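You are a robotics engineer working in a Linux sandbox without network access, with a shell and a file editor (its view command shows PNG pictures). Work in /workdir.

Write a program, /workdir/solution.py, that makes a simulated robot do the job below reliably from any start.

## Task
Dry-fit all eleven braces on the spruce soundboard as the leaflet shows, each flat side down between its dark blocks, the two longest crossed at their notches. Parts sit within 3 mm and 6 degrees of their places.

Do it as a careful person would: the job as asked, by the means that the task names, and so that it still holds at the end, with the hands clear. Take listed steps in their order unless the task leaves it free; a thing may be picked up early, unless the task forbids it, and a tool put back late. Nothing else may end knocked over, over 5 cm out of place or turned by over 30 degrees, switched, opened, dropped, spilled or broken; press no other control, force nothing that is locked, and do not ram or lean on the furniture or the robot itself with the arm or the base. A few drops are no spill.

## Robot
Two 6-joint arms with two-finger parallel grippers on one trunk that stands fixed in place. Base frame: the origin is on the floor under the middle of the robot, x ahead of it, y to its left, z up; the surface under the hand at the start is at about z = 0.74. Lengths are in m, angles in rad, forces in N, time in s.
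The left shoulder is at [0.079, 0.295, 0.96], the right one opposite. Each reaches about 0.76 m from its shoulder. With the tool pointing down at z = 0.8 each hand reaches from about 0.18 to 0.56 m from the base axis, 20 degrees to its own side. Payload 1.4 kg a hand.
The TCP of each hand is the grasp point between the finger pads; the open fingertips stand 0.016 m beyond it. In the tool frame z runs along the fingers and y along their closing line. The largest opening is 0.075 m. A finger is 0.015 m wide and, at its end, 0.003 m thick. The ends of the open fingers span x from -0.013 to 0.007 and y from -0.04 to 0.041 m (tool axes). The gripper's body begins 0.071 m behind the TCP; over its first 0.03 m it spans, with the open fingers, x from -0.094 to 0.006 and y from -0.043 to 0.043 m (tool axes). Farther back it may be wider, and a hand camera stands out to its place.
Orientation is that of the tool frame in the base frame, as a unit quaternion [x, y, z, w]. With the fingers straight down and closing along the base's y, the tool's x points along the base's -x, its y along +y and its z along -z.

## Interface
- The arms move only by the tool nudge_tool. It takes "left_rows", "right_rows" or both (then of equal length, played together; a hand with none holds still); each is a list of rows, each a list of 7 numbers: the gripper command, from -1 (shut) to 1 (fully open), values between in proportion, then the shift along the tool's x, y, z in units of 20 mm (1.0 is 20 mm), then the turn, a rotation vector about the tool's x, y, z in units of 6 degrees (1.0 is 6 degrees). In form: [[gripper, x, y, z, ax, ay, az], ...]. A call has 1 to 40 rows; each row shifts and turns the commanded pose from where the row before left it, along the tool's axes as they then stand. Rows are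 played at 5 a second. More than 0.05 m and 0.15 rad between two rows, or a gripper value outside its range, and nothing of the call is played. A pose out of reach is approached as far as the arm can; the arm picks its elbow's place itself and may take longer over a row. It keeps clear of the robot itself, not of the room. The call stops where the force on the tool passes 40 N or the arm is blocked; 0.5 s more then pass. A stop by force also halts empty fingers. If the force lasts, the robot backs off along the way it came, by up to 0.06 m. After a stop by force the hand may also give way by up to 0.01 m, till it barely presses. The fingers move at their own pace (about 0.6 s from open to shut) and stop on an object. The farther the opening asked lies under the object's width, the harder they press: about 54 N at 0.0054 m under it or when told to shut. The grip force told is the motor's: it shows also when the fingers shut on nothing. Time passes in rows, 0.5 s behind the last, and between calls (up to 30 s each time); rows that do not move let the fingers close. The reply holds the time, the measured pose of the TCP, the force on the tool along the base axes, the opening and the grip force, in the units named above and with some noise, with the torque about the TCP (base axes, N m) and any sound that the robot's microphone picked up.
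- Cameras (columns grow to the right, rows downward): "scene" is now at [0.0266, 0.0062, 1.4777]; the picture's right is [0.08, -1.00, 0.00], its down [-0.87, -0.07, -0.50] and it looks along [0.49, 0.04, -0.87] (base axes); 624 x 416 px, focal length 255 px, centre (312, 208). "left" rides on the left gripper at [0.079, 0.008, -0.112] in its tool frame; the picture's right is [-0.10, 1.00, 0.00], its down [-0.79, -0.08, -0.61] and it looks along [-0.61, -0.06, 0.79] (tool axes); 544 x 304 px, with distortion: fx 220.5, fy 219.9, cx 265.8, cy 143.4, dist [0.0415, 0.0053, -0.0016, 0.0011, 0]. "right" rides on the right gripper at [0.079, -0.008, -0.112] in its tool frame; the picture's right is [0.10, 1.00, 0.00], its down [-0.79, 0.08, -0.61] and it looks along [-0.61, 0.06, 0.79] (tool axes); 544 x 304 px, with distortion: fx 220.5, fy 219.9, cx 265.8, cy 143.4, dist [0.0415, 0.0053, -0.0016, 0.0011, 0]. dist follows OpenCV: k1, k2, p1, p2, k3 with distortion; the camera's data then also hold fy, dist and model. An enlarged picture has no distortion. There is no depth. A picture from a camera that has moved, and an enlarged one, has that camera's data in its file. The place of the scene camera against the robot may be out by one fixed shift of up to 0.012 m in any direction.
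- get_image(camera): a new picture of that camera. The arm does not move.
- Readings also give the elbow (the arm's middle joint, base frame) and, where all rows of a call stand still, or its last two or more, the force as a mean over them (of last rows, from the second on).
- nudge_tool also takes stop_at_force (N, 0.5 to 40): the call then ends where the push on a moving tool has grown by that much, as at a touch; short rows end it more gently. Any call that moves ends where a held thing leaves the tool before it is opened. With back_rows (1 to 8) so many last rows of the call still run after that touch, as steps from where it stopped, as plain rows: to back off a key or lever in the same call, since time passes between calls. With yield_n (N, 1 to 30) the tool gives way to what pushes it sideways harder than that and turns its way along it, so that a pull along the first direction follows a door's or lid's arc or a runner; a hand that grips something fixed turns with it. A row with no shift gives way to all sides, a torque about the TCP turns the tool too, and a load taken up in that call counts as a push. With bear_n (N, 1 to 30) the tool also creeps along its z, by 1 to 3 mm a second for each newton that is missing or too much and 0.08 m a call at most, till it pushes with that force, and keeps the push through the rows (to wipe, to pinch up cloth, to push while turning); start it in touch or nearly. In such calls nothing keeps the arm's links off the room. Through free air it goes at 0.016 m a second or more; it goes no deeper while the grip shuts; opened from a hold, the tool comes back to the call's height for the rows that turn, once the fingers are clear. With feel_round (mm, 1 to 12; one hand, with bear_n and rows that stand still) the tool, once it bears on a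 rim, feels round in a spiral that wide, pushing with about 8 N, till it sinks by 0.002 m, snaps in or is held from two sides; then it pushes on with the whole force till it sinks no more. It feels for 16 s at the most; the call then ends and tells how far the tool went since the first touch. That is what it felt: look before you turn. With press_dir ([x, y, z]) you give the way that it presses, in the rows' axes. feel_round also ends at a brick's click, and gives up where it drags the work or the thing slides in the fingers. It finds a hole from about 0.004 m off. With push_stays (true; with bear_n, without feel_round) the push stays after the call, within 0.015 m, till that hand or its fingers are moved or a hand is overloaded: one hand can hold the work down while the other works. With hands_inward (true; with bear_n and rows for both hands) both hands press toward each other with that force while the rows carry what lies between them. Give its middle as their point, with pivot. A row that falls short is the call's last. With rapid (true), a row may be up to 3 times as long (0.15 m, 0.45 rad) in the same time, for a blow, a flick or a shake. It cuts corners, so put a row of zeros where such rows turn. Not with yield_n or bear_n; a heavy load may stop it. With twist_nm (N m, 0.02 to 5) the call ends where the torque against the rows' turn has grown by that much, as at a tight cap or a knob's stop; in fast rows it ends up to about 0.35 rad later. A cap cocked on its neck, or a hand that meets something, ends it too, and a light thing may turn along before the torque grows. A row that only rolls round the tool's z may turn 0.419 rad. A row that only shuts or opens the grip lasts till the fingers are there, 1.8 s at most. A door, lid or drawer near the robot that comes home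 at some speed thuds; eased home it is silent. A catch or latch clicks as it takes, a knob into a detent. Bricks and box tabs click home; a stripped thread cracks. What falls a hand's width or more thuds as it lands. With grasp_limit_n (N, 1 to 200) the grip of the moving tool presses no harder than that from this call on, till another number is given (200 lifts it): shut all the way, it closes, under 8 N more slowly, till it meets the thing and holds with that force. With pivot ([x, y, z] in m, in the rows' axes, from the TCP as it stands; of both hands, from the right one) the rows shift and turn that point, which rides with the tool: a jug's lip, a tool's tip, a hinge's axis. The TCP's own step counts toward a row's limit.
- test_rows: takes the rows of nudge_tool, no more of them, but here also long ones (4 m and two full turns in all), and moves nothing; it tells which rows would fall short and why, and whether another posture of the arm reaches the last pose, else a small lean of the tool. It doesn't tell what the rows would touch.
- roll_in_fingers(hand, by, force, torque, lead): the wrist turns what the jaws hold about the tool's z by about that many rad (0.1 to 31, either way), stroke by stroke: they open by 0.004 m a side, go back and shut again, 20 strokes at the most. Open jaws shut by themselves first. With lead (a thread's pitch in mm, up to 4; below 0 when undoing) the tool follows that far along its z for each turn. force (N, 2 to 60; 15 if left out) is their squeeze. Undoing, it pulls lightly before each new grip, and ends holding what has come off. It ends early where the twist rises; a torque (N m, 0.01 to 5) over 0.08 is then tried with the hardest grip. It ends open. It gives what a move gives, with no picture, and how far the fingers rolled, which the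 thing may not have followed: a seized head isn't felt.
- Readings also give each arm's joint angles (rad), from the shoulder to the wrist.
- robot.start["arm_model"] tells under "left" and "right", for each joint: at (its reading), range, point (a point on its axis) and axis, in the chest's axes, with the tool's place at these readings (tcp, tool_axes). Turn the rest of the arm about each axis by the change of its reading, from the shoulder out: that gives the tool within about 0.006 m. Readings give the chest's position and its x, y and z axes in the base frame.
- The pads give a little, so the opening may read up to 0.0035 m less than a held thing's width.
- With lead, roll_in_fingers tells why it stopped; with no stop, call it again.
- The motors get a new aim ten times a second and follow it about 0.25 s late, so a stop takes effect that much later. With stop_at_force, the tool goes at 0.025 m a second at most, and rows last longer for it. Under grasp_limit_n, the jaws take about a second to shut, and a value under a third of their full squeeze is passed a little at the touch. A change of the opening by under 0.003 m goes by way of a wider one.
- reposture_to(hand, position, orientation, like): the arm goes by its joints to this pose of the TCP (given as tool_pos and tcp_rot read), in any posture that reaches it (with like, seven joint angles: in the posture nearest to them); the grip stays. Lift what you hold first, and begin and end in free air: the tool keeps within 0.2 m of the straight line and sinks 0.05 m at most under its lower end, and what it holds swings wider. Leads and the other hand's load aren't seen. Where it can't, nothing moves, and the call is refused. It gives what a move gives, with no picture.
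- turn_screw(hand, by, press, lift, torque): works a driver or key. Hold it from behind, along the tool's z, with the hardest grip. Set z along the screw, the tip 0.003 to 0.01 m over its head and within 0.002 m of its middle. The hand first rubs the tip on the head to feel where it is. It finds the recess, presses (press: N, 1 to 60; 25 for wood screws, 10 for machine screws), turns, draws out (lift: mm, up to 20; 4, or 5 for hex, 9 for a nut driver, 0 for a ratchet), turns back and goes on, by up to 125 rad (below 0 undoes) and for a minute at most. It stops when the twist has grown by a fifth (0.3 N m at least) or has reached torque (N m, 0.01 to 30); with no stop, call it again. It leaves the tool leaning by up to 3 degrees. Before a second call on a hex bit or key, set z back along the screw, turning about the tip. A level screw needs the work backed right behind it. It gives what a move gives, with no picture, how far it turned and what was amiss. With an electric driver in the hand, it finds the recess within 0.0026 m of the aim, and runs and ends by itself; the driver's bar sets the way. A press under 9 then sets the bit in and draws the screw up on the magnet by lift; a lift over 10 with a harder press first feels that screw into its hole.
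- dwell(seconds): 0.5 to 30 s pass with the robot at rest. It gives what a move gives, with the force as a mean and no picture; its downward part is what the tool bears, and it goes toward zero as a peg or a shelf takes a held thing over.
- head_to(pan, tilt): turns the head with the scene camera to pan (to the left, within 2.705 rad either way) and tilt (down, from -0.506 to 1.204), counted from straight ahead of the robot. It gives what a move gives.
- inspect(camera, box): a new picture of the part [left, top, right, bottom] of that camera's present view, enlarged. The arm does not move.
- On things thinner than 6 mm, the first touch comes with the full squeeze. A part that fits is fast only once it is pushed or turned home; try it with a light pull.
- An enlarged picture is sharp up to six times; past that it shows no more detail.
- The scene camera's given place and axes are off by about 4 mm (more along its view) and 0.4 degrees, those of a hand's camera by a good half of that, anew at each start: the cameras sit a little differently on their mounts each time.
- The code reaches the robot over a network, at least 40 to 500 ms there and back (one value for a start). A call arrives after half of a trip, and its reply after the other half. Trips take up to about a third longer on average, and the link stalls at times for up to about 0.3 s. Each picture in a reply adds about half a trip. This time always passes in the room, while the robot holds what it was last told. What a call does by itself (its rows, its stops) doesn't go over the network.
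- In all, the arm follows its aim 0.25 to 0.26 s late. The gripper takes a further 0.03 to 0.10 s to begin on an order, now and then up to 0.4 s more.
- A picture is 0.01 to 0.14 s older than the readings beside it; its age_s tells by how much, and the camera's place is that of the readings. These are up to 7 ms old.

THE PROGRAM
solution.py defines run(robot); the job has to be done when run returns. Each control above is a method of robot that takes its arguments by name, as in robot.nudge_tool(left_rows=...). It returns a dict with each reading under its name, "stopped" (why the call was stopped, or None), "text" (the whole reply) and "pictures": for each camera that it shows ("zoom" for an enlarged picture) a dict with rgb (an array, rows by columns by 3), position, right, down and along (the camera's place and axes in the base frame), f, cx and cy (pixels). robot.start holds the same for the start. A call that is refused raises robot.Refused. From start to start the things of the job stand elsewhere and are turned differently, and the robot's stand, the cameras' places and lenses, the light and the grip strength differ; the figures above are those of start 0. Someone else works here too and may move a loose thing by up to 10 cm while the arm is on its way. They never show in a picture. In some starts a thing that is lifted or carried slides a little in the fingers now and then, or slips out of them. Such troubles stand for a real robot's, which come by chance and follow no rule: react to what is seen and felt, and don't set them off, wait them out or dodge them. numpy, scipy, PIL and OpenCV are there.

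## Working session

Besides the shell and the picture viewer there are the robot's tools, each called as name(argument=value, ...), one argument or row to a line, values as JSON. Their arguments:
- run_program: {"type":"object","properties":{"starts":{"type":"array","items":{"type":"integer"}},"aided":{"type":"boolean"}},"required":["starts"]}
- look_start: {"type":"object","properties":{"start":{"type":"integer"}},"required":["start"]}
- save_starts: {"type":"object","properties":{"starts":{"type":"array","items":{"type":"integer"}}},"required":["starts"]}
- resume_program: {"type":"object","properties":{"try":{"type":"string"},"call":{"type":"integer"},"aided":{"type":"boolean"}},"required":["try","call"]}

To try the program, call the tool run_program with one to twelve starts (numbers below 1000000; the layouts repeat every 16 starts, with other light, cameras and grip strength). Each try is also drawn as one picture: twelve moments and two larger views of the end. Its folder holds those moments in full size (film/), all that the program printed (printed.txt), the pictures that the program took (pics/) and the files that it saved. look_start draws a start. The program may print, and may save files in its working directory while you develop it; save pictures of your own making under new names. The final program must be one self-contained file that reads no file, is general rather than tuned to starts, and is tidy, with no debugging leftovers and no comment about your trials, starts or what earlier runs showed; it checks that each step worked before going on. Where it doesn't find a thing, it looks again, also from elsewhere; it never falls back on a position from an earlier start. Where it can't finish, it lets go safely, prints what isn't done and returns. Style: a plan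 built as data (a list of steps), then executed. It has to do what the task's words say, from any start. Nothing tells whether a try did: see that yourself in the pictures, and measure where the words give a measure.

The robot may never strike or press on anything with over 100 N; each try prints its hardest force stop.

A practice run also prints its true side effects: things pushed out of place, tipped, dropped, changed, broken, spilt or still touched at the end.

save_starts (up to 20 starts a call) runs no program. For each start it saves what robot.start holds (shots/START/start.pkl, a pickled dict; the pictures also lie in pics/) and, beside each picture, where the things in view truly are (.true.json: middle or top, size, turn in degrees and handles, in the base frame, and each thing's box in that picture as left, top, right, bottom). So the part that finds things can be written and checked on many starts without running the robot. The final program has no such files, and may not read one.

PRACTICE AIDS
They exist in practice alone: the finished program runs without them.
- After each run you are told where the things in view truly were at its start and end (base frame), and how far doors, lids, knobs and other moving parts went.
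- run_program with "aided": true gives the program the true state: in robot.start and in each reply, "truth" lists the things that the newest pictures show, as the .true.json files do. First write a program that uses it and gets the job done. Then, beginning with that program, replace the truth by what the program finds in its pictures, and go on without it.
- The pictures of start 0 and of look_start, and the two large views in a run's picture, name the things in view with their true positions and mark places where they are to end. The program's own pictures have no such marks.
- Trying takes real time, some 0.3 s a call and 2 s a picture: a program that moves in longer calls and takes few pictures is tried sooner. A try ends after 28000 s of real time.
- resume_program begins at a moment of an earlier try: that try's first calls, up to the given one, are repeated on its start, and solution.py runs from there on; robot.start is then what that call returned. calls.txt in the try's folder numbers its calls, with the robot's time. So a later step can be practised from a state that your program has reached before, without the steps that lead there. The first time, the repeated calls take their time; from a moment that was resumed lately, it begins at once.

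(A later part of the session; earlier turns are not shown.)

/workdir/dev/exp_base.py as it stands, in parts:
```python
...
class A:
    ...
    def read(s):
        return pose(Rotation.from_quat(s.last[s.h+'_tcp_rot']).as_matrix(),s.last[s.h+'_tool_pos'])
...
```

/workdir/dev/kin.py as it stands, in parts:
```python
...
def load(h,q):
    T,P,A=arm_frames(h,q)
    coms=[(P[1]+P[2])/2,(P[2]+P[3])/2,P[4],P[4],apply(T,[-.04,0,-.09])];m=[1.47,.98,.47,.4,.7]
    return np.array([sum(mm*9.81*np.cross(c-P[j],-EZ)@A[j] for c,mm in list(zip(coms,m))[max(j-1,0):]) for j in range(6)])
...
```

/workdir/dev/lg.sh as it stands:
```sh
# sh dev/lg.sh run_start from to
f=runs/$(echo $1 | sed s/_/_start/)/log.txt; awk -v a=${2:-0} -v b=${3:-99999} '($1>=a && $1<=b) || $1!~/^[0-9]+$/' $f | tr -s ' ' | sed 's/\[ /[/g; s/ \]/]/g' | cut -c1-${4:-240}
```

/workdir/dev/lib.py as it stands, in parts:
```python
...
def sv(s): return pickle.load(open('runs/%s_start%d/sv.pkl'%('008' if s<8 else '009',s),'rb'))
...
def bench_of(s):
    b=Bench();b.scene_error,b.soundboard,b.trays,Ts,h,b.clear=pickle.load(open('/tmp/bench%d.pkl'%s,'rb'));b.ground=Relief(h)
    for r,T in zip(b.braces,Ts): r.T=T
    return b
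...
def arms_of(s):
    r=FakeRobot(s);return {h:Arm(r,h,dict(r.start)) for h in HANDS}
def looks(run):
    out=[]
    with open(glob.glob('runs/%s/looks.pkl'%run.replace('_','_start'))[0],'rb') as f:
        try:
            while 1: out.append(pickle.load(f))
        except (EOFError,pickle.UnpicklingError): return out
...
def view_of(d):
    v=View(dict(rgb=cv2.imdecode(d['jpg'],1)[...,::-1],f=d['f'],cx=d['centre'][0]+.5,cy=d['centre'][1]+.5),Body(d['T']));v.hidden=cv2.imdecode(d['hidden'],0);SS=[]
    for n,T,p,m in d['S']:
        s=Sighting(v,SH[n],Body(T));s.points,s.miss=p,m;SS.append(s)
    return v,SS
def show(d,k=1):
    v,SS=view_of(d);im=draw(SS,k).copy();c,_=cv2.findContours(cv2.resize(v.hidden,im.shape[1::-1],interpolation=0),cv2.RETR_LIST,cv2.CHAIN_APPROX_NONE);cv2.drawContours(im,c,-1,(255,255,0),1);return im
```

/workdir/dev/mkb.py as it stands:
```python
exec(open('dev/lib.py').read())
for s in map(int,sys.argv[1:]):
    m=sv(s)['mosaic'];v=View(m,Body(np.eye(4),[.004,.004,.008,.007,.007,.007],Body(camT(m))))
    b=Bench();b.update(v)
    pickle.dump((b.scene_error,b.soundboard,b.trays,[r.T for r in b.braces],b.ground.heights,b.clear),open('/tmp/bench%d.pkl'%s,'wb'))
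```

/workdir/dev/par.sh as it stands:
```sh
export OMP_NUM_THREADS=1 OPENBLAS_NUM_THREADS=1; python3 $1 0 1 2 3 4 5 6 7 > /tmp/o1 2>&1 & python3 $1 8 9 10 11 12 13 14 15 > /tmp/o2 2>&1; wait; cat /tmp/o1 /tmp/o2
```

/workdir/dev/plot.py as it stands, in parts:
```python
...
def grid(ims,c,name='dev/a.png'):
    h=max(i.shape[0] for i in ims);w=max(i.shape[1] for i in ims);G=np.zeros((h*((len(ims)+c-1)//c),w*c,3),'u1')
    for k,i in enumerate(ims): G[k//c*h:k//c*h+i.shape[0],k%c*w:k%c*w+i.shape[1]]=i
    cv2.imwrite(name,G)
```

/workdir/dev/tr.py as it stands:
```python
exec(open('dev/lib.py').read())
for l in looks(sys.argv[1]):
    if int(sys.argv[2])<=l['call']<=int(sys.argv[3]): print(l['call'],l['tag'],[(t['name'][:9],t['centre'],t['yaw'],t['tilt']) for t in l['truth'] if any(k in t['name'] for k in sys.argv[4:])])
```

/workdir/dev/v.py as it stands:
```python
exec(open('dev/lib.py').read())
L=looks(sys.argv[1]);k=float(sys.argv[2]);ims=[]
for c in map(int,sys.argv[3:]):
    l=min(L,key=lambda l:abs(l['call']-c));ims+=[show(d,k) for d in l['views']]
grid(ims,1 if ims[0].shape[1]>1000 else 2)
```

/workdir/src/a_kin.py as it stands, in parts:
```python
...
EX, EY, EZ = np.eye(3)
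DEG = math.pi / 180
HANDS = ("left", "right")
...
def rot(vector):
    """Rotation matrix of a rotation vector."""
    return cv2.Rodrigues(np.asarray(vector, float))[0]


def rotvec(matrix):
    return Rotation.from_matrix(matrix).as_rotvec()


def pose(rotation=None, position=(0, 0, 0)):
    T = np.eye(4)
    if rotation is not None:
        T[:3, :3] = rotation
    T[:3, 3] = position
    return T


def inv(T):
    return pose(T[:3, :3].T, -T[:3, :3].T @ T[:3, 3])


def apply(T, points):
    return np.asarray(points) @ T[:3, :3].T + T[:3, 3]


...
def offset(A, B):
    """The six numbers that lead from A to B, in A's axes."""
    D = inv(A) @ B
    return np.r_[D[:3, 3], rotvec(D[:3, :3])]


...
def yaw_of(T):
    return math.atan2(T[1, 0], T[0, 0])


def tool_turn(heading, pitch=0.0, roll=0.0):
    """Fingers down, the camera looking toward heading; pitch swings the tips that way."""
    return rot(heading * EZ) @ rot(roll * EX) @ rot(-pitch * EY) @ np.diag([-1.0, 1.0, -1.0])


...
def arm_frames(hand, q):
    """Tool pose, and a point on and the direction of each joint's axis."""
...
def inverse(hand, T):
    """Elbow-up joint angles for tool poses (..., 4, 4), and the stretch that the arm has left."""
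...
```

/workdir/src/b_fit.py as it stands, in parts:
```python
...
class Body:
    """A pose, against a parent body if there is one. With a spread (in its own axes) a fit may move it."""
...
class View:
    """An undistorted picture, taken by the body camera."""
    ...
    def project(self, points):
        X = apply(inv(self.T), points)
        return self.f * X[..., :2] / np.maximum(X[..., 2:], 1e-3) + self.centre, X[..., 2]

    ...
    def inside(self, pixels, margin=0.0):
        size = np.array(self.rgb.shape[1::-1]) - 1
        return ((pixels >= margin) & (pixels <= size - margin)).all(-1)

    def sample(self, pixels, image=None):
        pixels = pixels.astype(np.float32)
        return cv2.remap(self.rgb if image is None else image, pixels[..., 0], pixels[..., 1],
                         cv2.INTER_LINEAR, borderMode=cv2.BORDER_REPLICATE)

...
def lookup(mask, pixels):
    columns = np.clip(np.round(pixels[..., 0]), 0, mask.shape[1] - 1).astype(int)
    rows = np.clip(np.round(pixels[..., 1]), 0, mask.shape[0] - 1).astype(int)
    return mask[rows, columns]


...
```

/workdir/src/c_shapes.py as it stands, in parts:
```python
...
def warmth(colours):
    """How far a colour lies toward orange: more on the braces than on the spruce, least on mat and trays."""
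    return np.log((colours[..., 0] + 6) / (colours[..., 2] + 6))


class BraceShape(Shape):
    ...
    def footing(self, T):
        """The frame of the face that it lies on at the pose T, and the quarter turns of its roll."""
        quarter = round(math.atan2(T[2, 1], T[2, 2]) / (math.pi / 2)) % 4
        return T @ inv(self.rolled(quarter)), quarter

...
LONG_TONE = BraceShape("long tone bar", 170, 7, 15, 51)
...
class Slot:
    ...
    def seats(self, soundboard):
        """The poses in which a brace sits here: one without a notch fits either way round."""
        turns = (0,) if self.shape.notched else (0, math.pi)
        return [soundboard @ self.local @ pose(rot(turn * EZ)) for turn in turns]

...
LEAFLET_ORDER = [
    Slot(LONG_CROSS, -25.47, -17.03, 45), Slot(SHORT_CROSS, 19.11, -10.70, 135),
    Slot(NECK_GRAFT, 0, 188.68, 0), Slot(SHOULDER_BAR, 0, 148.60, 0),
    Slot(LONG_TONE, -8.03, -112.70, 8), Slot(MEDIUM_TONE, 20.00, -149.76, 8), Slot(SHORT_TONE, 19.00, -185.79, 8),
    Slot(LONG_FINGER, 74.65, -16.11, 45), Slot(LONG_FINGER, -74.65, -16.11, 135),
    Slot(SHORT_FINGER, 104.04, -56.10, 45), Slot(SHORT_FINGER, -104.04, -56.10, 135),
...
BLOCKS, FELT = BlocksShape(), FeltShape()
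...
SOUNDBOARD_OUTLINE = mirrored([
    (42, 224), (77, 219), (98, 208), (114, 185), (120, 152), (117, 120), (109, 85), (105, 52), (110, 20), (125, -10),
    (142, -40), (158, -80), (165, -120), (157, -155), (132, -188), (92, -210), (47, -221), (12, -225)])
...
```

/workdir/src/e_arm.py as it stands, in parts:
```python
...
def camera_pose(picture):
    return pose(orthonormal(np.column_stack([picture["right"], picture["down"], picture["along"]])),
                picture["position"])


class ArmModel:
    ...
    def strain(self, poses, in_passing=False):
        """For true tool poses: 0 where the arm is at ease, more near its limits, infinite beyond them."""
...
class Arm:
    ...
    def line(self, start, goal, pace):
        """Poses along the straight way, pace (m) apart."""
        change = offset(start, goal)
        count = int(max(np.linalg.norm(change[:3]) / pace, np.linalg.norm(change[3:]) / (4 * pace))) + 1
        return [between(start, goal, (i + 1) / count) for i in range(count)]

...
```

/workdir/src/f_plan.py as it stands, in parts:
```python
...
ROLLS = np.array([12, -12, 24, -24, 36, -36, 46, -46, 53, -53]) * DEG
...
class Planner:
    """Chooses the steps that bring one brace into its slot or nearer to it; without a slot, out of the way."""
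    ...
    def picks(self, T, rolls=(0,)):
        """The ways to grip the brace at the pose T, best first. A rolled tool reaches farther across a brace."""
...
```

```bash
cd /workdir && rm -rf runs/013*/pics && cat > dev/an5.py <<'EOF'
exec(open('dev/lib.py').read())
R=sys.argv[1]
D=[d for f in sorted(glob.glob('runs/%s*/exp5.pkl'%R)) for d in pickle.load(open(f,'rb'))]
for tag in sorted({d['tag'] for d in D}):
    E=[];Q=[]
    for d in D:
        if d['tag']==tag:
            Rz=rot(-d['q'][0]*EZ);E.append(np.r_[Rz@(d['T']-d['goal'])[:3,3],Rz@rotvec(d['T'][:3,:3]@d['goal'][:3,:3].T)]*1e3);Q.append((d['q']-d['qg'])*1e3)
    E=np.array(E);np.set_printoptions(precision=1)
    print(tag,len(E),'mean',E.mean(0)[:3],'rms',np.sqrt((E**2).mean(0)),'q',np.sqrt(np.mean(np.square(Q),0)),'ok %.2f'%np.mean((np.abs(E[:,:3])<[.7,.7,1]).all(1)))
A=[];B=[]
for d in D:
    T,j,ax=arm_frames(d['hand'],d['q']);J=np.hstack([np.cross(ax,T[:3,3]-j),ax]);A.append(-J@np.r_[d['F'],d['M']]);B.append(d['lead'])
A=np.array(A);B=np.array(B)
for i in range(6):
    p=np.polyfit(B[:,i],A[:,i],1);print(i,'%.1f %.2f r %.2f'%(*p,np.corrcoef(A[:,i],B[:,i])[0,1]),'lead mean %.1f sd %.1f'%(B[:,i].mean()*1e3,B[:,i].std()*1e3))
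EOF
python3 dev/an5.py 013
```

```text
(0, 0) 28 mean [-1.1  0.2 -0.9] rms [ 1.3  1.1  2.3  2.1  5.2  3.3] q [ 1.6  4.1  4.   3.3  1.7  2.2] ok 0.11
(0, 1) 28 mean [ 0.6  0.   2.5] rms [ 1.   1.6  3.3  2.3  7.   4.5] q [ 2.9  8.8  3.6  7.7  2.3  2.7] ok 0.04
(0, 2) 28 mean [ 0.4 -0.3  1.1] rms [ 0.9  1.2  2.1  2.7  3.6  3.5] q [ 2.5  6.6  6.1  8.   2.6  2.8] ok 0.07
(0, 3) 28 mean [-0.3  0.3 -0.3] rms [ 1.   1.5  1.9  2.   4.1  4.1] q [ 3.   6.4  3.8  7.8  1.7  2.2] ok 0.18
(0, 4) 27 mean [-0.3 -0.  -1. ] rms [ 0.9  0.9  1.5  2.3  4.4  3.3] q [ 2.4  3.1  5.5  5.6  2.2  2.6] ok 0.19
(1, 0) 28 mean [-1.2  0.  -1.9] rms [ 1.5  1.3  2.8  2.2  6.7  3.3] q [ 1.9  3.4  6.7  4.1  2.6  2.3] ok 0.00
(1, 1) 28 mean [-0.  -0.1  1.2] rms [ 1.4  1.5  3.5  2.3  6.9  7.1] q [ 3.   8.3  8.2  6.5  2.6  4.3] ok 0.07
(1, 2) 28 mean [-0.1 -0.1 -0.2] rms [ 0.9  1.6  2.   2.3  4.5  6.9] q [ 2.9  8.   4.7  5.7  2.5  4.3] ok 0.14
(1, 3) 28 mean [-0.3 -0.3 -0.7] rms [ 1.1  1.3  2.4  2.   4.7  7.1] q [ 2.5  7.6  4.7  5.7  2.4  4.4] ok 0.21
(1, 4) 27 mean [-0.1 -0.  -0.3] rms [ 0.9  0.9  1.4  2.3  4.1  2.8] q [ 1.8  2.8  4.6  4.6  2.3  2.5] ok 0.15
(2, 0) 28 mean [-0.9 -0.3 -1.3] rms [ 1.3  1.2  1.8  2.5  5.8  3.9] q [ 1.6  3.8  4.9  4.   2.5  2.5] ok 0.07
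(2, 1) 28 mean [ 0.4 -0.4  2.1] rms [ 1.4  1.1  3.6  2.3  7.4  3.1] q [ 2.1  8.6  5.7  7.7  2.3  3.2] ok 0.04
(2, 2) 28 mean [ 0.4 -0.   2.1] rms [ 1.1  1.1  3.   2.2  6.   2.5] q [ 1.7  8.2  4.1  7.6  2.3  2.6] ok 0.14
(2, 3) 27 mean [ 0.2  0.3  1. ] rms [ 0.8  0.8  1.6  2.3  4.5  2.2] q [ 1.8  3.7  3.7  3.5  2.5  2.1] ok 0.22
(2, 4) 27 mean [ 0.2  0.3  0.4] rms [ 0.9  0.6  1.3  2.2  3.8  2.9] q [ 2.5  2.6  3.7  3.5  2.1  3.3] ok 0.37
(3, 0) 28 mean [-1.2  0.3 -1.9] rms [ 1.4  1.2  2.8  2.1  6.5  3.4] q [ 1.7  3.9  4.9  3.8  2.1  2.5] ok 0.07
(3, 1) 28 mean [ 0.9 -0.2  2.7] rms [ 1.2  1.3  3.4  2.4  6.   3.1] q [ 2.6  7.9  6.1  9.5  2.3  3.2] ok 0.00
(3, 2) 28 mean [ 0.6  0.2  2.1] rms [ 0.9  1.   2.9  2.2  5.7  3.4] q [ 1.6  7.1  4.8  9.5  1.8  2.3] ok 0.04
(3, 3) 27 mean [ 0.3 -0.4  0.4] rms [ 1.   0.7  1.1  1.6  4.   2.3] q [ 1.9  2.3  4.2  4.2  1.7  2.3] ok 0.44
(3, 4) 27 mean [-0.4 -0.  -0.8] rms [ 1.   0.9  1.5  2.2  4.4  2.3] q [ 2.7  2.6  3.7  4.1  2.5  2.3] ok 0.26
0 4.6 0.01 r 0.05 lead mean 0.1 sd 2.6
1 6.2 -0.03 r 0.17 lead mean 3.6 sd 9.7
2 20.2 -0.03 r 0.22 lead mean -2.0 sd 5.2
3 -4.4 -0.05 r -0.11 lead mean -0.8 sd 8.0
4 -0.3 0.01 r -0.01 lead mean 0.3 sd 3.2
5 0.6 -0.00 r 0.05 lead mean 0.3 sd 3.9
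```

```bash
cd /workdir && cat > dev/an6.py <<'EOF'
exec(open('dev/lib.py').read())
D=[d for f in sorted(glob.glob('runs/%s*/exp5.pkl'%sys.argv[1])) for d in pickle.load(open(f,'rb'))]
ims=[]
for j in range(6):
    im=np.full((300,400,3),255,'u1');cv2.line(im,(200,0),(200,300),(180,)*3);cv2.line(im,(0,150),(400,150),(180,)*3);k=[14,5,9,7,14,14][j]
    for x in range(-40,41,5): cv2.line(im,(200+x*k,147),(200+x*k,153),0);cv2.line(im,(197,150+x*k),(203,150+x*k),0)
    for a,b in zip(D,D[1:]):
        if b['tag'][1]>=2 and b['tag'][0] in(2,3):
            pre=(b['q']+b['lead']-a['q'])[j]*1e3;dq=(b['q']-a['q'])[j]*1e3
            cv2.circle(im,(int(200+pre*k),int(150-dq*k)),2,(0,0,255) if b['tag'][0]==2 else (255,150,0),-1)
    cv2.putText(im,'J%d'%(j+1),(5,20),0,.6,0);ims.append(im)
grid(ims,3)
EOF
python3 dev/an6.py 013
```

```text
(no output)
```

View /workdir/dev/a.png

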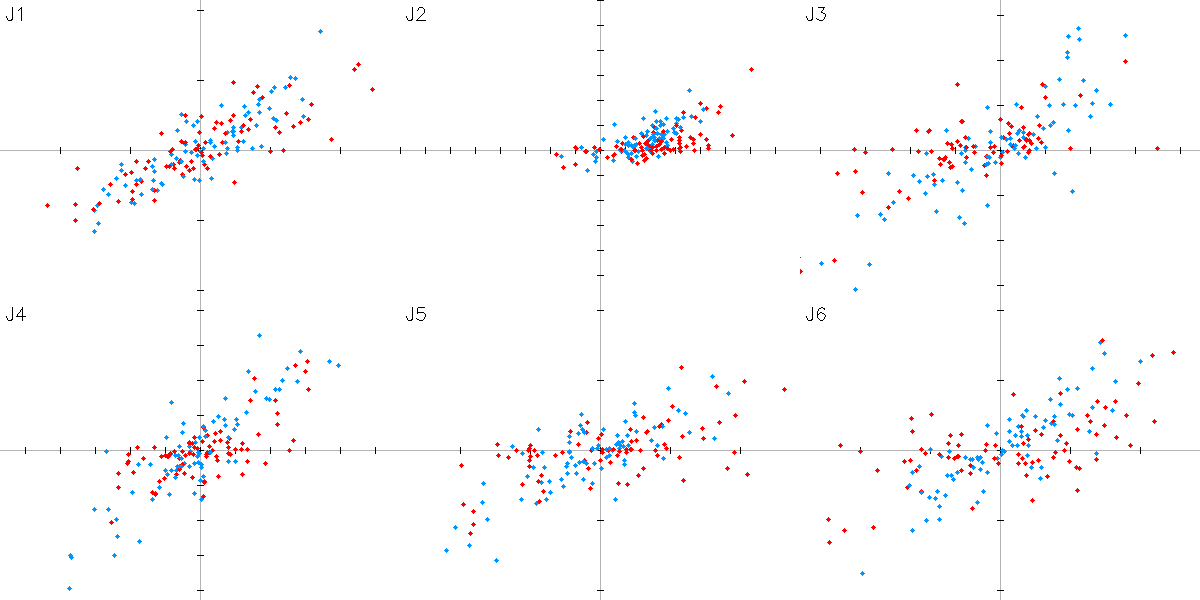

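```bash
cd /workdir && sh dev/lg.sh 012_7 156 206 260; sed -n '160,172p' runs/012_start7/calls.txt | cut -c1-200; python3 dev/tr.py 012_7 150 185 graft soundboard board | cut -c1-330; python3 dev/v.py 012_7 0.45 177
```

```text
 156 411 survey XX......... board [0. -0. -0.] missing []
 156 411 == PICK flat neck graft R-3/27 q0 roll0 c0.6 [554.7 -441.5 740.3]
 161 433 examine 115/120 0/128 136/138 0.86 0.00 0.92 moved [-0.1 0.2 0.4 -0. 0.4] roll 1 drift [1.1 -0.2 0.8] TRUE d[-2 3] z740-749(740-750) t0
 165 456 close: off [-2.2 -1.5 -0.8 5.4 1.7 -6.3] gap 14.0 of 15.0 F 22.7
 166 458 == PUT [335. 80. 740.]
 167 463 TEXT nudge_tool stopped in row 23 (right hand): the held thing left the tool; the commanded pose is now the measured one
 167 463 SETBACK the right arm did not get there: stopped in row 23 (right hand): the held thing left the tool; the commanded pose is now the measured one
 177 472 survey XX......... board [-0.9 6.1 -3.7] missing []
 177 472 == PICK flat neck graft R-3/0 q0 roll0 c0.0 [487.9 -215.2 750.4]
 182 492 examine 109/109 140/142 129/135 0.84 0.92 0.90 moved [-0.2 0.7 0.1 0.9 -0.] roll -1 drift [0. -0.1 0.6] TRUE d[-4 3] z750-759(750-760) t0
 186 511 close: off [0.7 -0.4 0.1 -0.8 1.3 3.4] gap 14.2 of 15.0 F 22.8
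 187 513 == PUT [335. 80. 740.]
 190 517 inhand 60/65 35/35 0.68 0.56 slid [-0.4 0.8 0.6 -0.2 -0.1] ends [-0.4 -4.4 -5.5 63.5 65.5] TRUE d[-4 2] z803-813(803-814) t1
 192 524 creep ends [1. 0.3 0.3 0.8 1.3] F [1.8, 2.3, 0.0]
 205 541 survey XX......... board [0. -0. -0.] missing []
 205 541 == PICK flat neck graft L+3/-0 q0 roll0 c0.0 [335.3 79.5 740.]
160 432.9 s nudge_tool
161 433.2 s inspect
162 442.9 s nudge_tool
163 447.8 s nudge_tool
164 452.8 s nudge_tool
165 455.6 s nudge_tool
166 457.9 s nudge_tool
167 463.3 s nudge_tool
168 471.5 s nudge_tool
169 472.5 s reposture_to
170 472.9 s inspect
171 473.3 s inspect
172 473.8 s inspect
156 survey [('flat neck', [0.556, -0.444, 0.744], 63.0, 0)]
161 examine [('flat neck', [0.556, -0.444, 0.744], 63.0, 0), ('black bra', [0.48, -0.273, 0.747], -93.0, 0)]
177 survey [('flat neck', [0.491, -0.218, 0.754], 43.0, 0)]
182 examine [('flat neck', [0.491, -0.218, 0.754], 43.0, 0), ('black bra', [0.48, -0.273, 0.747], -93.0, 0), ('spruce so', [0.504, 0.056, 0.752], -90.0, 0)]
```

View /workdir/dev/a.png

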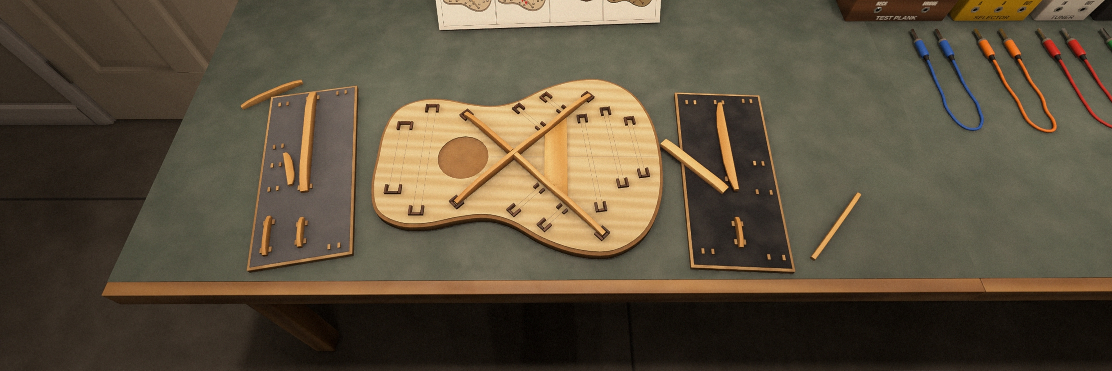

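```bash
cd /workdir && cat > solution.py <<'EOF'
import cv2, numpy as np
def run(robot):
    print(robot.start['text'][:1200])
    a=robot.get_image(camera='right')['pictures']['right']['rgb'];b=robot.inspect(camera='scene',box=[300,150,520,300])['pictures']['zoom']['rgb']
    cv2.imwrite('m.png',np.hstack([cv2.resize(a,(744,416)),cv2.resize(b,(624,416))])[...,::-1])
EOF
cat > /tmp/x.py <<'EOF'
exec(open('dev/lib.py').read())
for l in looks('012_7'):
    if l['tag']=='survey' and l['call']<260: print(l['call'],l['braces'][4][:3,3]*1e3,yaw_of(l['braces'][4])/DEG,LONG_TONE.footing(l['braces'][4])[1])
EOF
python3 /tmp/x.py
```

```text
16 [ 539.69 -273.31  749.99] -2.64693633368344 0
107 [ 539.69 -273.32  749.99] -2.650425802535635 0
156 [ 539.75 -273.12  749.99] -2.6103717257616714 0
177 [ 527.79 -278.62  753.26] -1.0428268641377798 3
205 [ 527.78 -278.61  753.26] -1.0010049373809116 3
250 [ 527.77 -278.62  753.26] -1.0009698016882025 3
```

resume_program(
  try="012_start7",
  call=167,
  aided=true,
)

```text
start 7: the program ran to its end; ended at 464 s after 2 calls; force stops 0; side effects: none; picture: runs/014_start7/film.png
truly, at the start (base frame, m): long cross brace middle [0.5, 0.342, 0.758], turned 10.0 degrees; thick shoulder bar middle [0.543, 0.399, 0.758], turned 10.0 degrees; short finger brace middle [0.378, 0.37, 0.756], turned 10.0 degrees; short tone bar middle [0.647, 0.491, 0.746], turned -57.0 degrees; long finger brace middle [0.488, 0.415, 0.753], turned 22.0 degrees; long finger brace middle [0.373, 0.418, 0.756], turned 10.0 degrees; short cross brace middle [0.483, -0.225, 0.758], turned -3.0 degrees; long tone bar middle [0.542, -0.276, 0.757], turned -3.0 degrees; short finger brace middle [0.375, -0.268, 0.756], turned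 -3.0 degrees; medium tone bar middle [0.391, -0.419, 0.747], turned 137.0 degrees; flat neck graft middle [0.556, -0.444, 0.744], turned 63.0 degrees; grey brace board middle [0.492, 0.39, 0.747], turned -80.0 degrees; black brace board middle [0.48, -0.273, 0.747], turned -93.0 degrees
truly, at the end (base frame, m): long cross brace middle [0.479, 0.038, 0.768], turned -135.0 degrees; thick shoulder bar middle [0.543, 0.399, 0.758], turned 10.0 degrees; short finger brace middle [0.378, 0.37, 0.756], turned 10.0 degrees; short tone bar middle [0.647, 0.491, 0.746], turned -57.0 degrees; long finger brace middle [0.488, 0.415, 0.753], turned 22.0 degrees; long finger brace middle [0.373, 0.418, 0.756], turned 10.0 degrees; short cross brace middle [0.523, 0.044, 0.768], turned -45.0 degrees; long tone bar middle [0.529, -0.273, 0.755], turned -1.0 degrees; short finger brace middle [0.375, -0.268, 0.756], turned -3.0 degrees; medium tone bar middle [0.391, -0.419, 0.747], turned 137.0 degrees; flat neck graft middle [0.491, -0.218, 0.754], turned 43.0 degrees; black brace board middle [0.48, -0.273, 0.747], turned -93.0 degrees; spruce soundboard middle [0.504, 0.056, 0.752], turned -90.0 degrees; bracing leaflet middle [0.907, 0.013, 0.873], turned -87.0 degrees
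time: 463.3
left_tool_pos: [0.1125, 0.5807, 0.9024]
left_tcp_rot: [-0.645, 0.764, -0.011, 0.007]
left_ft_force: [1.0, -0.4, 0.1]
left_ft_torque: [-0.01, 0.03, -0.02]
left_finger_gap: 0.0746
left_grasp_force: 0.1
left_joint angles: [-1.401, 0.264, 0.0, 1.838, 1.044, 1.546, 0.002]
left_elbow: [0.075, 0.3878, 1.215]
right_tool_pos: [0.5214, -0.1376, 0.8097]
right_tcp_rot: [-0.586, 0.79, 0.129, 0.127]
right_ft_force: [-3.2, -0.9, 0.0]
right_ft_torque: [-0.02, 0.03, 0.01]
right_finger_gap: 0.0
right_grasp_force: 25.7
right_joint angles: [0.298, 0.93, 0.0, 1.138, 0.915, 1.243, -0.953]
right_elbow: [0.281, -0.2319, 1.118]
right joints allow a turn about the tool's z of: [3.142, -1.047]
chest position: [0.0, 0.0, 0.9601]
chest axes: [[1.0, 0.0, 0.0], [0.0, 1.0, 0.0], [0.0, 0.0, 1.0]]
head pan, tilt: [-0.002, 1.0]
stopped in row 23 (right hand): the held thing left the tool; the commanded pose is now the measured one
```

```bash
cd /workdir && sh dev/lg.sh 012_0 107 128 260; python3 dev/v.py 012_0 1 120 123
```

```text
 107 260 survey X.......... board [0. -0. 0.] missing []
 107 260 == PICK short cross brace R+42/0 q0 roll0 c0.1 [393.3 -238.8 750.3]
 112 276 examine 198/199 179/180 300/302 0.83 0.82 0.87 moved [-0.1 0.7 -0.3 1.4 -0.3] roll -0 drift [-0.6 -0.7 0.] TRUE d[6 -7] z750-766(751-767) t0
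 116 295 close: off [-0.5 1. -1.2 -1.7 -3.1 2.6] gap 7.1 of 8.0 F 26.2
 117 297 == INSERT
 120 303 inhand 55/61 8/26 0.51 0.23 slid [0.3 -0. -0.1 -0.1 0.1] ends [-7.3 11.1 0.3 44.1 42.1] TRUE d[6 -5] z760-834(802-819) t12
 121 308 settle ends [-2.4 9.9 6. 24. 20.9] F [0.7, 1.5, 0.4]
 123 308 inhand 50/60 6/24 0.55 0.32 slid [-0.6 -0.6 -0.5 0. -0.] ends [-2.8 10.1 6.2 23.5 20.2] TRUE d[6 -5] z761-801(780-798) t5
 124 316 creep ends [-1.8 9. 5.1 21.4 15.7] F [-1.3, 0.0, 7.6]
 126 316 inhand 49/61 13/24 0.51 0.38 slid [-0.2 -0.1 0.4 0.1 -0.2] ends [-2.5 7.7 4.8 23. 16.7] TRUE d[5 -5] z772-797(777-797) t2
 127 320 SETBACK the right arm did not get there: it fell short
 127 320 creep ends [-0.8 4.9 1.7 21.7 14.8] F [-3.6, -3.9, 6.1]
 128 329 SETBACK the right arm did not get there: it fell short
 128 329 survey X.......... board [0. 0. 0.] missing []
 128 329 GIVE UP the right arm did not get there: it fell short
```

View /workdir/dev/a.png

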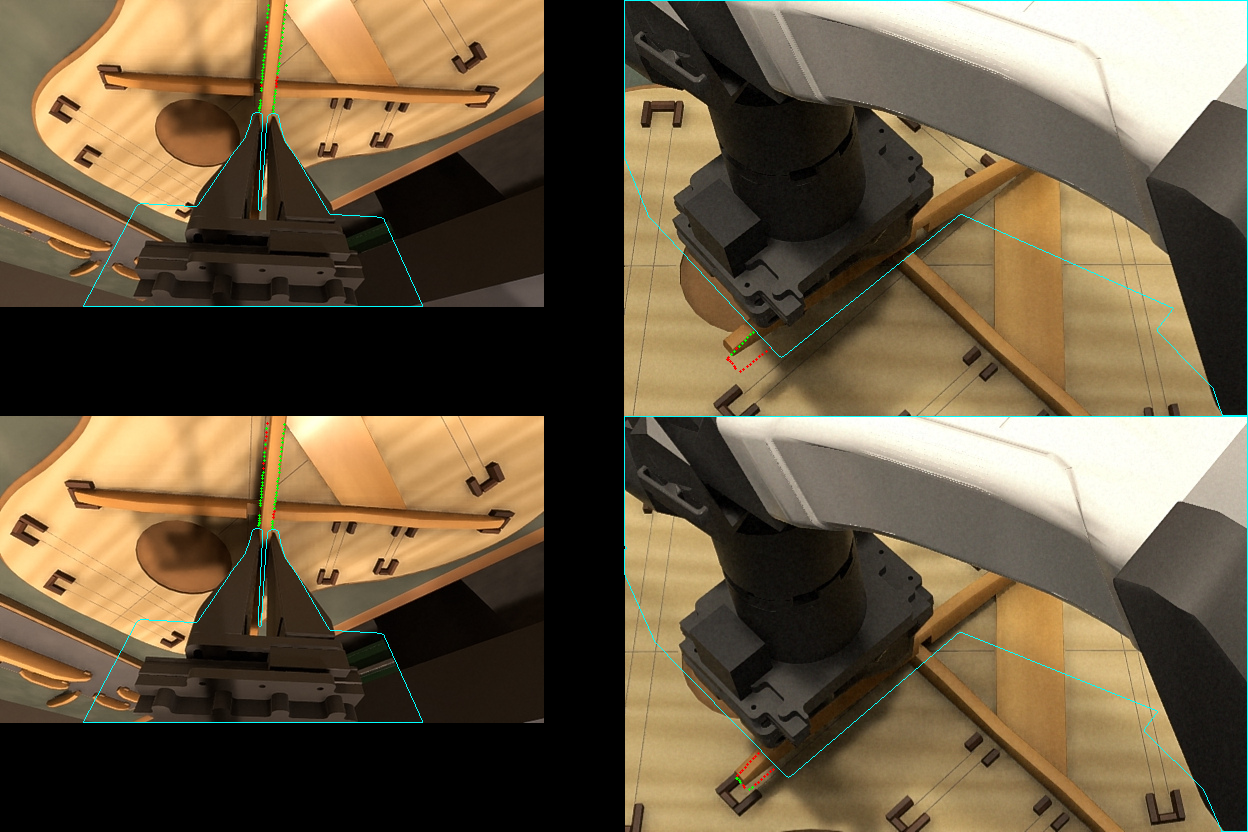

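```bash
cd /workdir && cat > /tmp/x.py <<'EOF'
exec(open('dev/lib.py').read())
for run in ['012_0','012_3','012_5','012_7','012_12','012_17']:
    W={}
    for l in looks(run):
        if l['tag']!='examine': continue
        for i,d in enumerate(l['views']):
            v,SS=view_of(d);s=SS[0];px,z=v.project(apply(s.body.T,s.shape.middles*[1,1,2]));ok=v.inside(px)&(lookup(v.hidden,px)==0)
            if ok.sum()<8: continue
            cam='scene' if i==0 else min(HANDS,key=lambda h:np.linalg.norm(l['arms'][h][0][:3,3]-v.T[:3,3]))
            c=np.median(lookup(v.rgb,px[ok]),0)
            p2,z=v.project(apply(l['board'],SOUNDBOARD_OUTLINE*.9));ok=v.inside(p2)&(lookup(v.hidden,p2)==0)
            W.setdefault(cam,[]).append((warmth(c),l['call'],c,warmth(np.median(lookup(v.rgb,p2[ok]),0)) if ok.sum()>5 else np.nan))
    for k,w in W.items():
        w.sort(key=lambda t:t[0]);print(run,k,'min %.2f'%w[0][0],w[0][1:3],'med %.2f'%w[len(w)//2][0],'spruce %.2f..%.2f'%(np.nanmin([t[3] for t in w]+[9]),np.nanmax([t[3] for t in w]+[0])))
a=arms_of(0)['left']
for hd,p,pos in [(-.55,.45,(.14,.58,.95)),(-.5,.45,(.17,.58,.95)),(-.45,.4,(.18,.6,.95)),(-.4,.35,(.17,.6,.95))]:
    T=pose(tool_turn(hd,p,-.15),pos);C=T@a.model.mount;X=apply(inv(C),[[.25,-.3,.76],[.3,0,.74],[.7,.3,.82],[.7,-.2,.82],[.25,.1,.74]])
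    print(a.model.strain(T),inverse('left',T)[0],C[:3,3],(X[:,:2]/X[:,2:]).ravel())
EOF
python3 /tmp/x.py 2>&1 | grep -v Warn
```

```text
012_0 scene min 0.84 (97, array([ 221.,  165.,   92.], dtype=float32)) med 0.89 spruce 0.53..0.55
012_0 left min 0.90 (97, array([ 197. ,  140.5,   76.5], dtype=float32)) med 1.02 spruce 0.55..0.62
012_0 right min 1.00 (112, array([ 114.5,   73. ,   38.5], dtype=float32)) med 1.06 spruce 0.65..0.69
012_3 scene min 1.02 (171, array([ 227.,  156.,   78.], dtype=float32)) med 1.05 spruce 0.62..0.66
012_3 left min 0.79 (188, array([ 222. ,  166.5,   97.5], dtype=float32)) med 1.01 spruce 0.62..0.79
012_3 right min 0.85 (125, array([ 154. ,  110. ,   62.5], dtype=float32)) med 0.95 spruce 0.61..0.64
012_5 scene min 1.01 (230, array([ 185.5,  127. ,   64. ], dtype=float32)) med 1.09 spruce 0.64..0.70
012_5 left min 0.80 (369, array([ 152.5,  115. ,   65.5], dtype=float32)) med 1.02 spruce 0.58..1.08
012_5 right min 0.73 (112, array([ 188.5,  140.5,   88. ], dtype=float32)) med 1.07 spruce 0.60..1.20
012_7 scene min 0.82 (145, array([ 232.,  173.,   99.], dtype=float32)) med 1.00 spruce 0.56..0.63
012_7 left min 0.76 (210, array([ 254. ,  203.5,  115.5], dtype=float32)) med 1.01 spruce 0.59..1.25
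012_7 right min 0.24 (161, array([ 93.,  90.,  72.], dtype=float32)) med 0.97 spruce 0.26..1.05
012_12 scene min 0.61 (312, array([ 57.5,  45.5,  28.5], dtype=float32)) med 1.22 spruce 0.69..0.79
012_12 left min 0.81 (450, array([ 120.5,   83. ,   50. ], dtype=float32)) med 1.00 spruce 0.58..0.82
012_12 right min 0.82 (123, array([ 199. ,  141.5,   84.5], dtype=float32)) med 1.04 spruce 0.61..1.15
012_17 scene min 0.93 (321, array([ 177.,  124.,   66.], dtype=float32)) med 1.03 spruce 0.59..0.66
012_17 left min 0.73 (212, array([ 254. ,  206.5,  119.5], dtype=float32)) med 0.95 spruce 0.50..1.07
012_17 right min 0.85 (264, array([ 178.5,  128. ,   73. ], dtype=float32)) med 1.06 spruce 0.63..1.11
inf [ 1.37  0.29  1.62  1.53 -0.37 -1.94] [ 0.05  0.66  1.01] [-0.77  0.04 -0.51 -0.03  0.17  0.21 -0.27  0.24 -0.51 -0.1 ]
inf [ 1.29  0.3   1.6   1.48 -0.41 -1.8 ] [ 0.07  0.65  1.01] [-0.88  0.   -0.61 -0.07  0.1   0.2  -0.34  0.23 -0.61 -0.15]
inf [ 1.25  0.36  1.51  1.47 -0.38 -1.71] [ 0.08  0.67  1.02] [-0.98  0.01 -0.68 -0.05  0.03  0.24 -0.41  0.26 -0.68 -0.14]
0.4781106639955229 [ 1.26  0.34  1.54  1.45 -0.34 -1.67] [ 0.07  0.66  1.03] [-1.03  0.03 -0.72 -0.03  0.    0.28 -0.46  0.3  -0.71 -0.12]
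```

```bash
cd /workdir && cat > /tmp/x.py <<'EOF'
exec(open('dev/lib.py').read())
L=looks('012_7');l=[l for l in L if l['call']==161][0]
grid([view_of(d)[0].rgb.astype('u1')[...,::-1] for d in l['views'][1:]],2)
for d in l['views'][1:]: print(view_of(d)[0].rgb.mean((0,1)))
EOF
python3 /tmp/x.py
```

```text
[ 94.59  82.47  63.05]
[ 97.65  81.3   60.83]
```

View /workdir/dev/a.png

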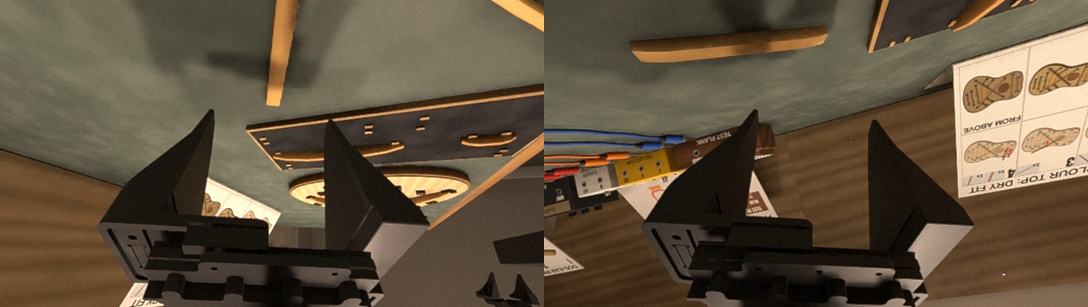

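```bash
cd /workdir && cat > /tmp/x.py <<'EOF'
exec(open('dev/lib.py').read())
L=looks('012_7');l=[l for l in L if l['call']==161][0]
ims=[]
for d in l['views'][1:]:
    im=show(d);v=view_of(d)[0]
    for p in v.project(apply(l['board'],BLOCKS.middles))[0]: cv2.circle(im,tuple(np.clip(p,-999,9999).astype(int).tolist()),1,(255,0,0),-1)
    ims.append(im);print(inverse('right',d['T']@inv(l['arms']['right'][2]))[0])
grid(ims,2)
EOF
python3 /tmp/x.py; sed -n '155,162p' runs/012_start7/calls.txt
```

```text
[-0.37  1.09  0.85  1.18  0.45  1.43]
[-0.32  0.6   2.   -0.33  0.26 -0.2 ]
155 413.6 s inspect
156 414.1 s inspect
157 424.8 s nudge_tool
158 425.1 s inspect
159 425.6 s inspect
160 432.9 s nudge_tool
161 433.2 s inspect
162 442.9 s nudge_tool
```

View /workdir/dev/a.png

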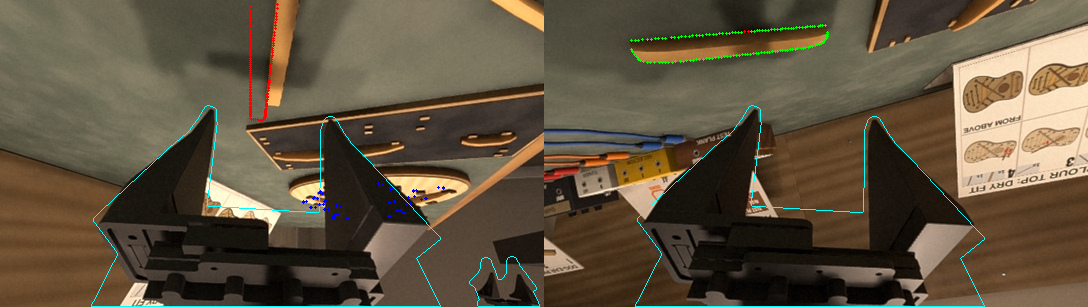

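```bash
cd /workdir && cat dev/t9.py; ls /tmp/bench0.pkl || sh dev/par.sh dev/mkb.py; sh dev/lg.sh 012_7 372 445 200 | grep -v examine | head -30
```

```text
exec(open('dev/lib.py').read())
def d(p): 
    G=inv(p.hold);return '%s%+.0f/%.0f%s'%(p.arm.hand[0].upper(),apply(G,PAD_POINT)[0]*1e3,math.asin(-G[0,2]*np.sign(G[0,0]))/DEG+1e-6,'' if np.allclose(G,p.grip) else ' roll%.0f'%(np.linalg.norm(offset(G,p.grip)[3:])/DEG))
for s in map(int,sys.argv[1:]):
    b=bench_of(s);arms=arms_of(s);out=[];t0=time.time();rng=np.random.default_rng(0)
    for k,(slot,br) in enumerate(zip(LEAFLET_ORDER,b.braces)):
        o='%d:'%k
        for n in range(4):
            opt=Planner(arms,b,br,slot,rng).from_table()
            if not opt: o+='NONE';break
            for st in opt.steps:
                if st.action=='pick_up': o+=d(st.details[1])
                if st.action=='hand_over': o+='=HO(%.2f,%.2f)='%tuple(st.details[1][:2,3])+d(st.details[2])
                if st.action=='put_down': br.T=st.details[1];o+='>'
                if st.action=='drag': br.T=shifted(br.T,st.details[3]);o+='DRAG>'
            if opt.cost>3: o+='(%.1f)'%opt.cost
            if st.action=='insert': break
        br.T=slot.seats(b.soundboard)[0];out.append(o)
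    print(s,'%.0fs'%(time.time()-t0),' '.join(out))
/tmp/bench0.pkl
 372 930 survey XXXXXX..... board [-0. 0. 0.] missing []
 372 930 == PICK short tone bar L-19/48 q0 roll24 c2.7 [643.2 496.8 740.]
 381 972 TEXT nudge_tool stops so far: 1, the hardest at 40 N | stopped in row 1 (left hand): the force on the tool passed its limit at 40 N (the readings are from after the stop); the commanded pose 
 381 972 SETBACK the left arm did not get there: stopped in row 1 (left hand): the force on the tool passed its limit at 40 N (the readings are from after the stop); the commanded pose is now the meas
 381 972 close: off [-2.9 1.8 -2.8 -1. -0.3 0.9] gap 0.0 of 7.0 F 2.2
 382 981 TEXT nudge_tool stops so far: 1, the hardest at 40 N
 383 982 TEXT nudge_tool stops so far: 1, the hardest at 40 N
 384 983 TEXT reposture_to stops so far: 1, the hardest at 40 N
 392 983 survey XXXXXX..... board [0. 0. 0.] missing []
 392 983 == PICK short tone bar L-19/48 q0 roll24 c2.7 [649.4 500.3 740.1]
 393 999 TEXT nudge_tool stops so far: 1, the hardest at 40 N
 396 1006 TEXT nudge_tool stops so far: 1, the hardest at 40 N
 401 1028 close: off [-2.3 1.2 -1.8 -1.6 -6.5 3.] gap 6.0 of 7.0 F 24.6
 402 1030 == INSERT
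 406 1040 inhand 22/33 0/0 0.43 0.26 slid [-0.8 0.4 0.4 -0.1 -0.1] ends [0.3 -0.2 -0.8 41.5 41.] TRUE d[-4 4] z798-811(801-814) t2
 407 1045 settle ends [0.1 -0.4 -0.3 28.1 28.4] F [0.9, -3.0, -0.2]
 409 1045 inhand 25/35 0/0 0.44 0.26 slid [-1.2 -0. -0. -0.2 -0.1] ends [-1.1 -3. -3.1 29.6 30.] TRUE d[-5 3] z786-801(790-803) t2
 410 1053 creep ends [0.5 -2.4 -2.8 5.7 7.4] F [2.7, -3.9, 3.3]
 412 1053 inhand 26/35 0/0 0.48 0.26 slid [-0. 0.2 0.1 0. 0.] ends [2. -0.4 -0.4 5.4 7.] TRUE d[-6 3] z762-778(765-780) t1
 413 1058 creep ends [2.3 0.5 1.1 4.1 5.7] F [-3.3, 3.3, 1.5]
 415 1058 inhand 28/36 0/0 0.50 0.26 slid [-0.5 -0.1 -0.1 -0.1 -0.] ends [1.4 -0.2 0.3 4.8 6.2] TRUE d[-6 4] z761-779(765-779) t3
 416 1061 creep ends [1.3 -0.9 -0.4 4. 6.2] F [1.4, -1.9, 2.5]
 418 1061 inhand 29/36 0/0 0.49 0.26 slid [0.2 -0.1 -0.1 0.1 0.] ends [0.9 -0.4 0.2 3.7 5.4] TRUE d[-6 4] z760-778(764-778) t3
 419 1065 creep ends [3.2 1.6 2.7 3.6 5.4] F [0.2, -0.6, -0.1]
 421 1065 inhand 26/35 0/0 0.50 0.26 slid [-0. 0.1 0.1 0. 0.] ends [0.9 -0.3 0.4 3.6 5.5] TRUE d[-6 4] z760-778(764-778) t3
 422 1069 creep ends [-2.5 -2.1 -1.5 3.1 5.] F [-2.8, 3.0, 1.0]
 424 1069 inhand 28/34 0/0 0.49 0.26 slid [0.9 0. 0. 0.2 0.1] ends [0.9 -0.3 0.7 4.2 5.9] TRUE d[-5 4] z760-778(764-778) t2
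 425 1074 creep ends [1.8 0.2 1.3 4.3 6.7] F [1.0, -1.5, 0.9]
 432 1085 SETBACK the short tone bar is not down between its blocks
 443 1100 survey XXXXXX..... board [0. -0. 0.1] missing []
```

```bash
cd /workdir && cat > /tmp/x.py <<'EOF'
exec(open('dev/lib.py').read())
for s in map(int,sys.argv[1:]):
    b=bench_of(s);A=arms_of(s)
    for r,sl in zip(b.braces,LEAFLET_ORDER):
        P=Planner(A,b,r,sl,np.random.default_rng(0));p=P.picks(r.T)
        if not p or p[0].cost>1.3:
            q=P.picks(r.T,ROLLS)
            print(s,r.shape.name,r.T[:3,3]*1e3,'yaw %.0f'%(yaw_of(r.T)/DEG),'q',r.shape.footing(r.T)[1],'plain %s'%(p and '%.1f'%p[0].cost),q and 'roll %.0f'%(np.linalg.norm(offset(inv(q[0].hold),q[0].grip)[3:])/DEG))
        r.T=sl.seats(b.soundboard)[0]
EOF
sh dev/par.sh /tmp/x.py; sh dev/lg.sh 012_7 0 999 200 | grep -A12 "roll[1-9]" | grep -v examine | cut -c1-170
```

```text
2 thick shoulder bar [ 400.7   383.41  740.22] yaw -7 q 0 plain 3.1 roll 24
5 short tone bar [ 776.12  446.97  739.77] yaw -77 q 0 plain [] roll 53
6 short tone bar [ 555.76  492.43  749.81] yaw -68 q 0 plain [] roll 12
7 short tone bar [ 643.16  496.84  739.98] yaw -57 q 0 plain [] roll 24
10 short tone bar [ 557.24  548.73  740.1 ] yaw -53 q 0 plain [] roll 12
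11 long tone bar [ 689.83 -434.03  739.98] yaw -90 q 0 plain [] roll 24
 372 930 == PICK short tone bar L-19/48 q0 roll24 c2.7 [643.2 496.8 740.]
 381 972 TEXT nudge_tool stops so far: 1, the hardest at 40 N | stopped in row 1 (left hand): the force on the tool passed its limit at 40 N (the readings are from after 
 381 972 SETBACK the left arm did not get there: stopped in row 1 (left hand): the force on the tool passed its limit at 40 N (the readings are from after the stop); the 
 381 972 close: off [-2.9 1.8 -2.8 -1. -0.3 0.9] gap 0.0 of 7.0 F 2.2
 382 981 TEXT nudge_tool stops so far: 1, the hardest at 40 N
 383 982 TEXT nudge_tool stops so far: 1, the hardest at 40 N
 384 983 TEXT reposture_to stops so far: 1, the hardest at 40 N
 392 983 survey XXXXXX..... board [0. 0. 0.] missing []
 392 983 == PICK short tone bar L-19/48 q0 roll24 c2.7 [649.4 500.3 740.1]
 393 999 TEXT nudge_tool stops so far: 1, the hardest at 40 N
 396 1006 TEXT nudge_tool stops so far: 1, the hardest at 40 N
 401 1028 close: off [-2.3 1.2 -1.8 -1.6 -6.5 3.] gap 6.0 of 7.0 F 24.6
 402 1030 == INSERT
 406 1040 inhand 22/33 0/0 0.43 0.26 slid [-0.8 0.4 0.4 -0.1 -0.1] ends [0.3 -0.2 -0.8 41.5 41.] TRUE d[-4 4] z798-811(801-814) t2
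 407 1045 settle ends [0.1 -0.4 -0.3 28.1 28.4] F [0.9, -3.0, -0.2]
 409 1045 inhand 25/35 0/0 0.44 0.26 slid [-1.2 -0. -0. -0.2 -0.1] ends [-1.1 -3. -3.1 29.6 30.] TRUE d[-5 3] z786-801(790-803) t2
 410 1053 creep ends [0.5 -2.4 -2.8 5.7 7.4] F [2.7, -3.9, 3.3]
 412 1053 inhand 26/35 0/0 0.48 0.26 slid [-0. 0.2 0.1 0. 0.] ends [2. -0.4 -0.4 5.4 7.] TRUE d[-6 3] z762-778(765-780) t1
 413 1058 creep ends [2.3 0.5 1.1 4.1 5.7] F [-3.3, 3.3, 1.5]
 415 1058 inhand 28/36 0/0 0.50 0.26 slid [-0.5 -0.1 -0.1 -0.1 -0.] ends [1.4 -0.2 0.3 4.8 6.2] TRUE d[-6 4] z761-779(765-779) t3
```

```bash
cd /workdir && cat dev/mkb.py; cat > /tmp/x.py <<'EOF'
exec(open('dev/lib.py').read())
ims=[]
for s,k in [(2,3),(5,6),(6,6),(7,6),(10,6),(11,4)]:
    b=bench_of(s);d=sv(s);
    if s==2: print({k:(v.keys() if isinstance(v,dict) else type(v)) for k,v in d.items()})
    p=d if 'rgb' in d else d['pic'] if 'pic' in d else [v for v in d.values() if isinstance(v,dict) and 'rgb' in v][0]
    v=View(p,Body(b.scene_error,parent=Body(camera_pose(p))));c=b.braces[k].T[:3,3]
    g=np.stack(np.meshgrid(np.linspace(.15,-.15,330),np.linspace(.15,-.15,330),indexing='ij'),-1)+c[:2]
    ims.append(v.sample(v.project(np.dstack([g,np.full((330,330),.75)]))[0]).astype('u1')[...,::-1])
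grid(ims,3)
EOF
python3 /tmp/x.py
```

```text
exec(open('dev/lib.py').read())
for s in map(int,sys.argv[1:]):
    m=sv(s)['mosaic'];v=View(m,Body(np.eye(4),[.004,.004,.008,.007,.007,.007],Body(camT(m))))
    b=Bench();b.update(v)
    pickle.dump((b.scene_error,b.soundboard,b.trays,[r.T for r in b.braces],b.ground.heights,b.clear),open('/tmp/bench%d.pkl'%s,'wb'))
{'wide': dict_keys(['position', 'right', 'down', 'along', 'f', 'cx', 'cy', 'age_s', 'rgb']), 'truth': <class 'list'>, 'mosaic': dict_keys(['position', 'right', 'down', 'along', 'f', 'cx', 'cy', 'age_s', 'rgb']), 'log': <class 'list'>, 'side': <class 'list'>}
```

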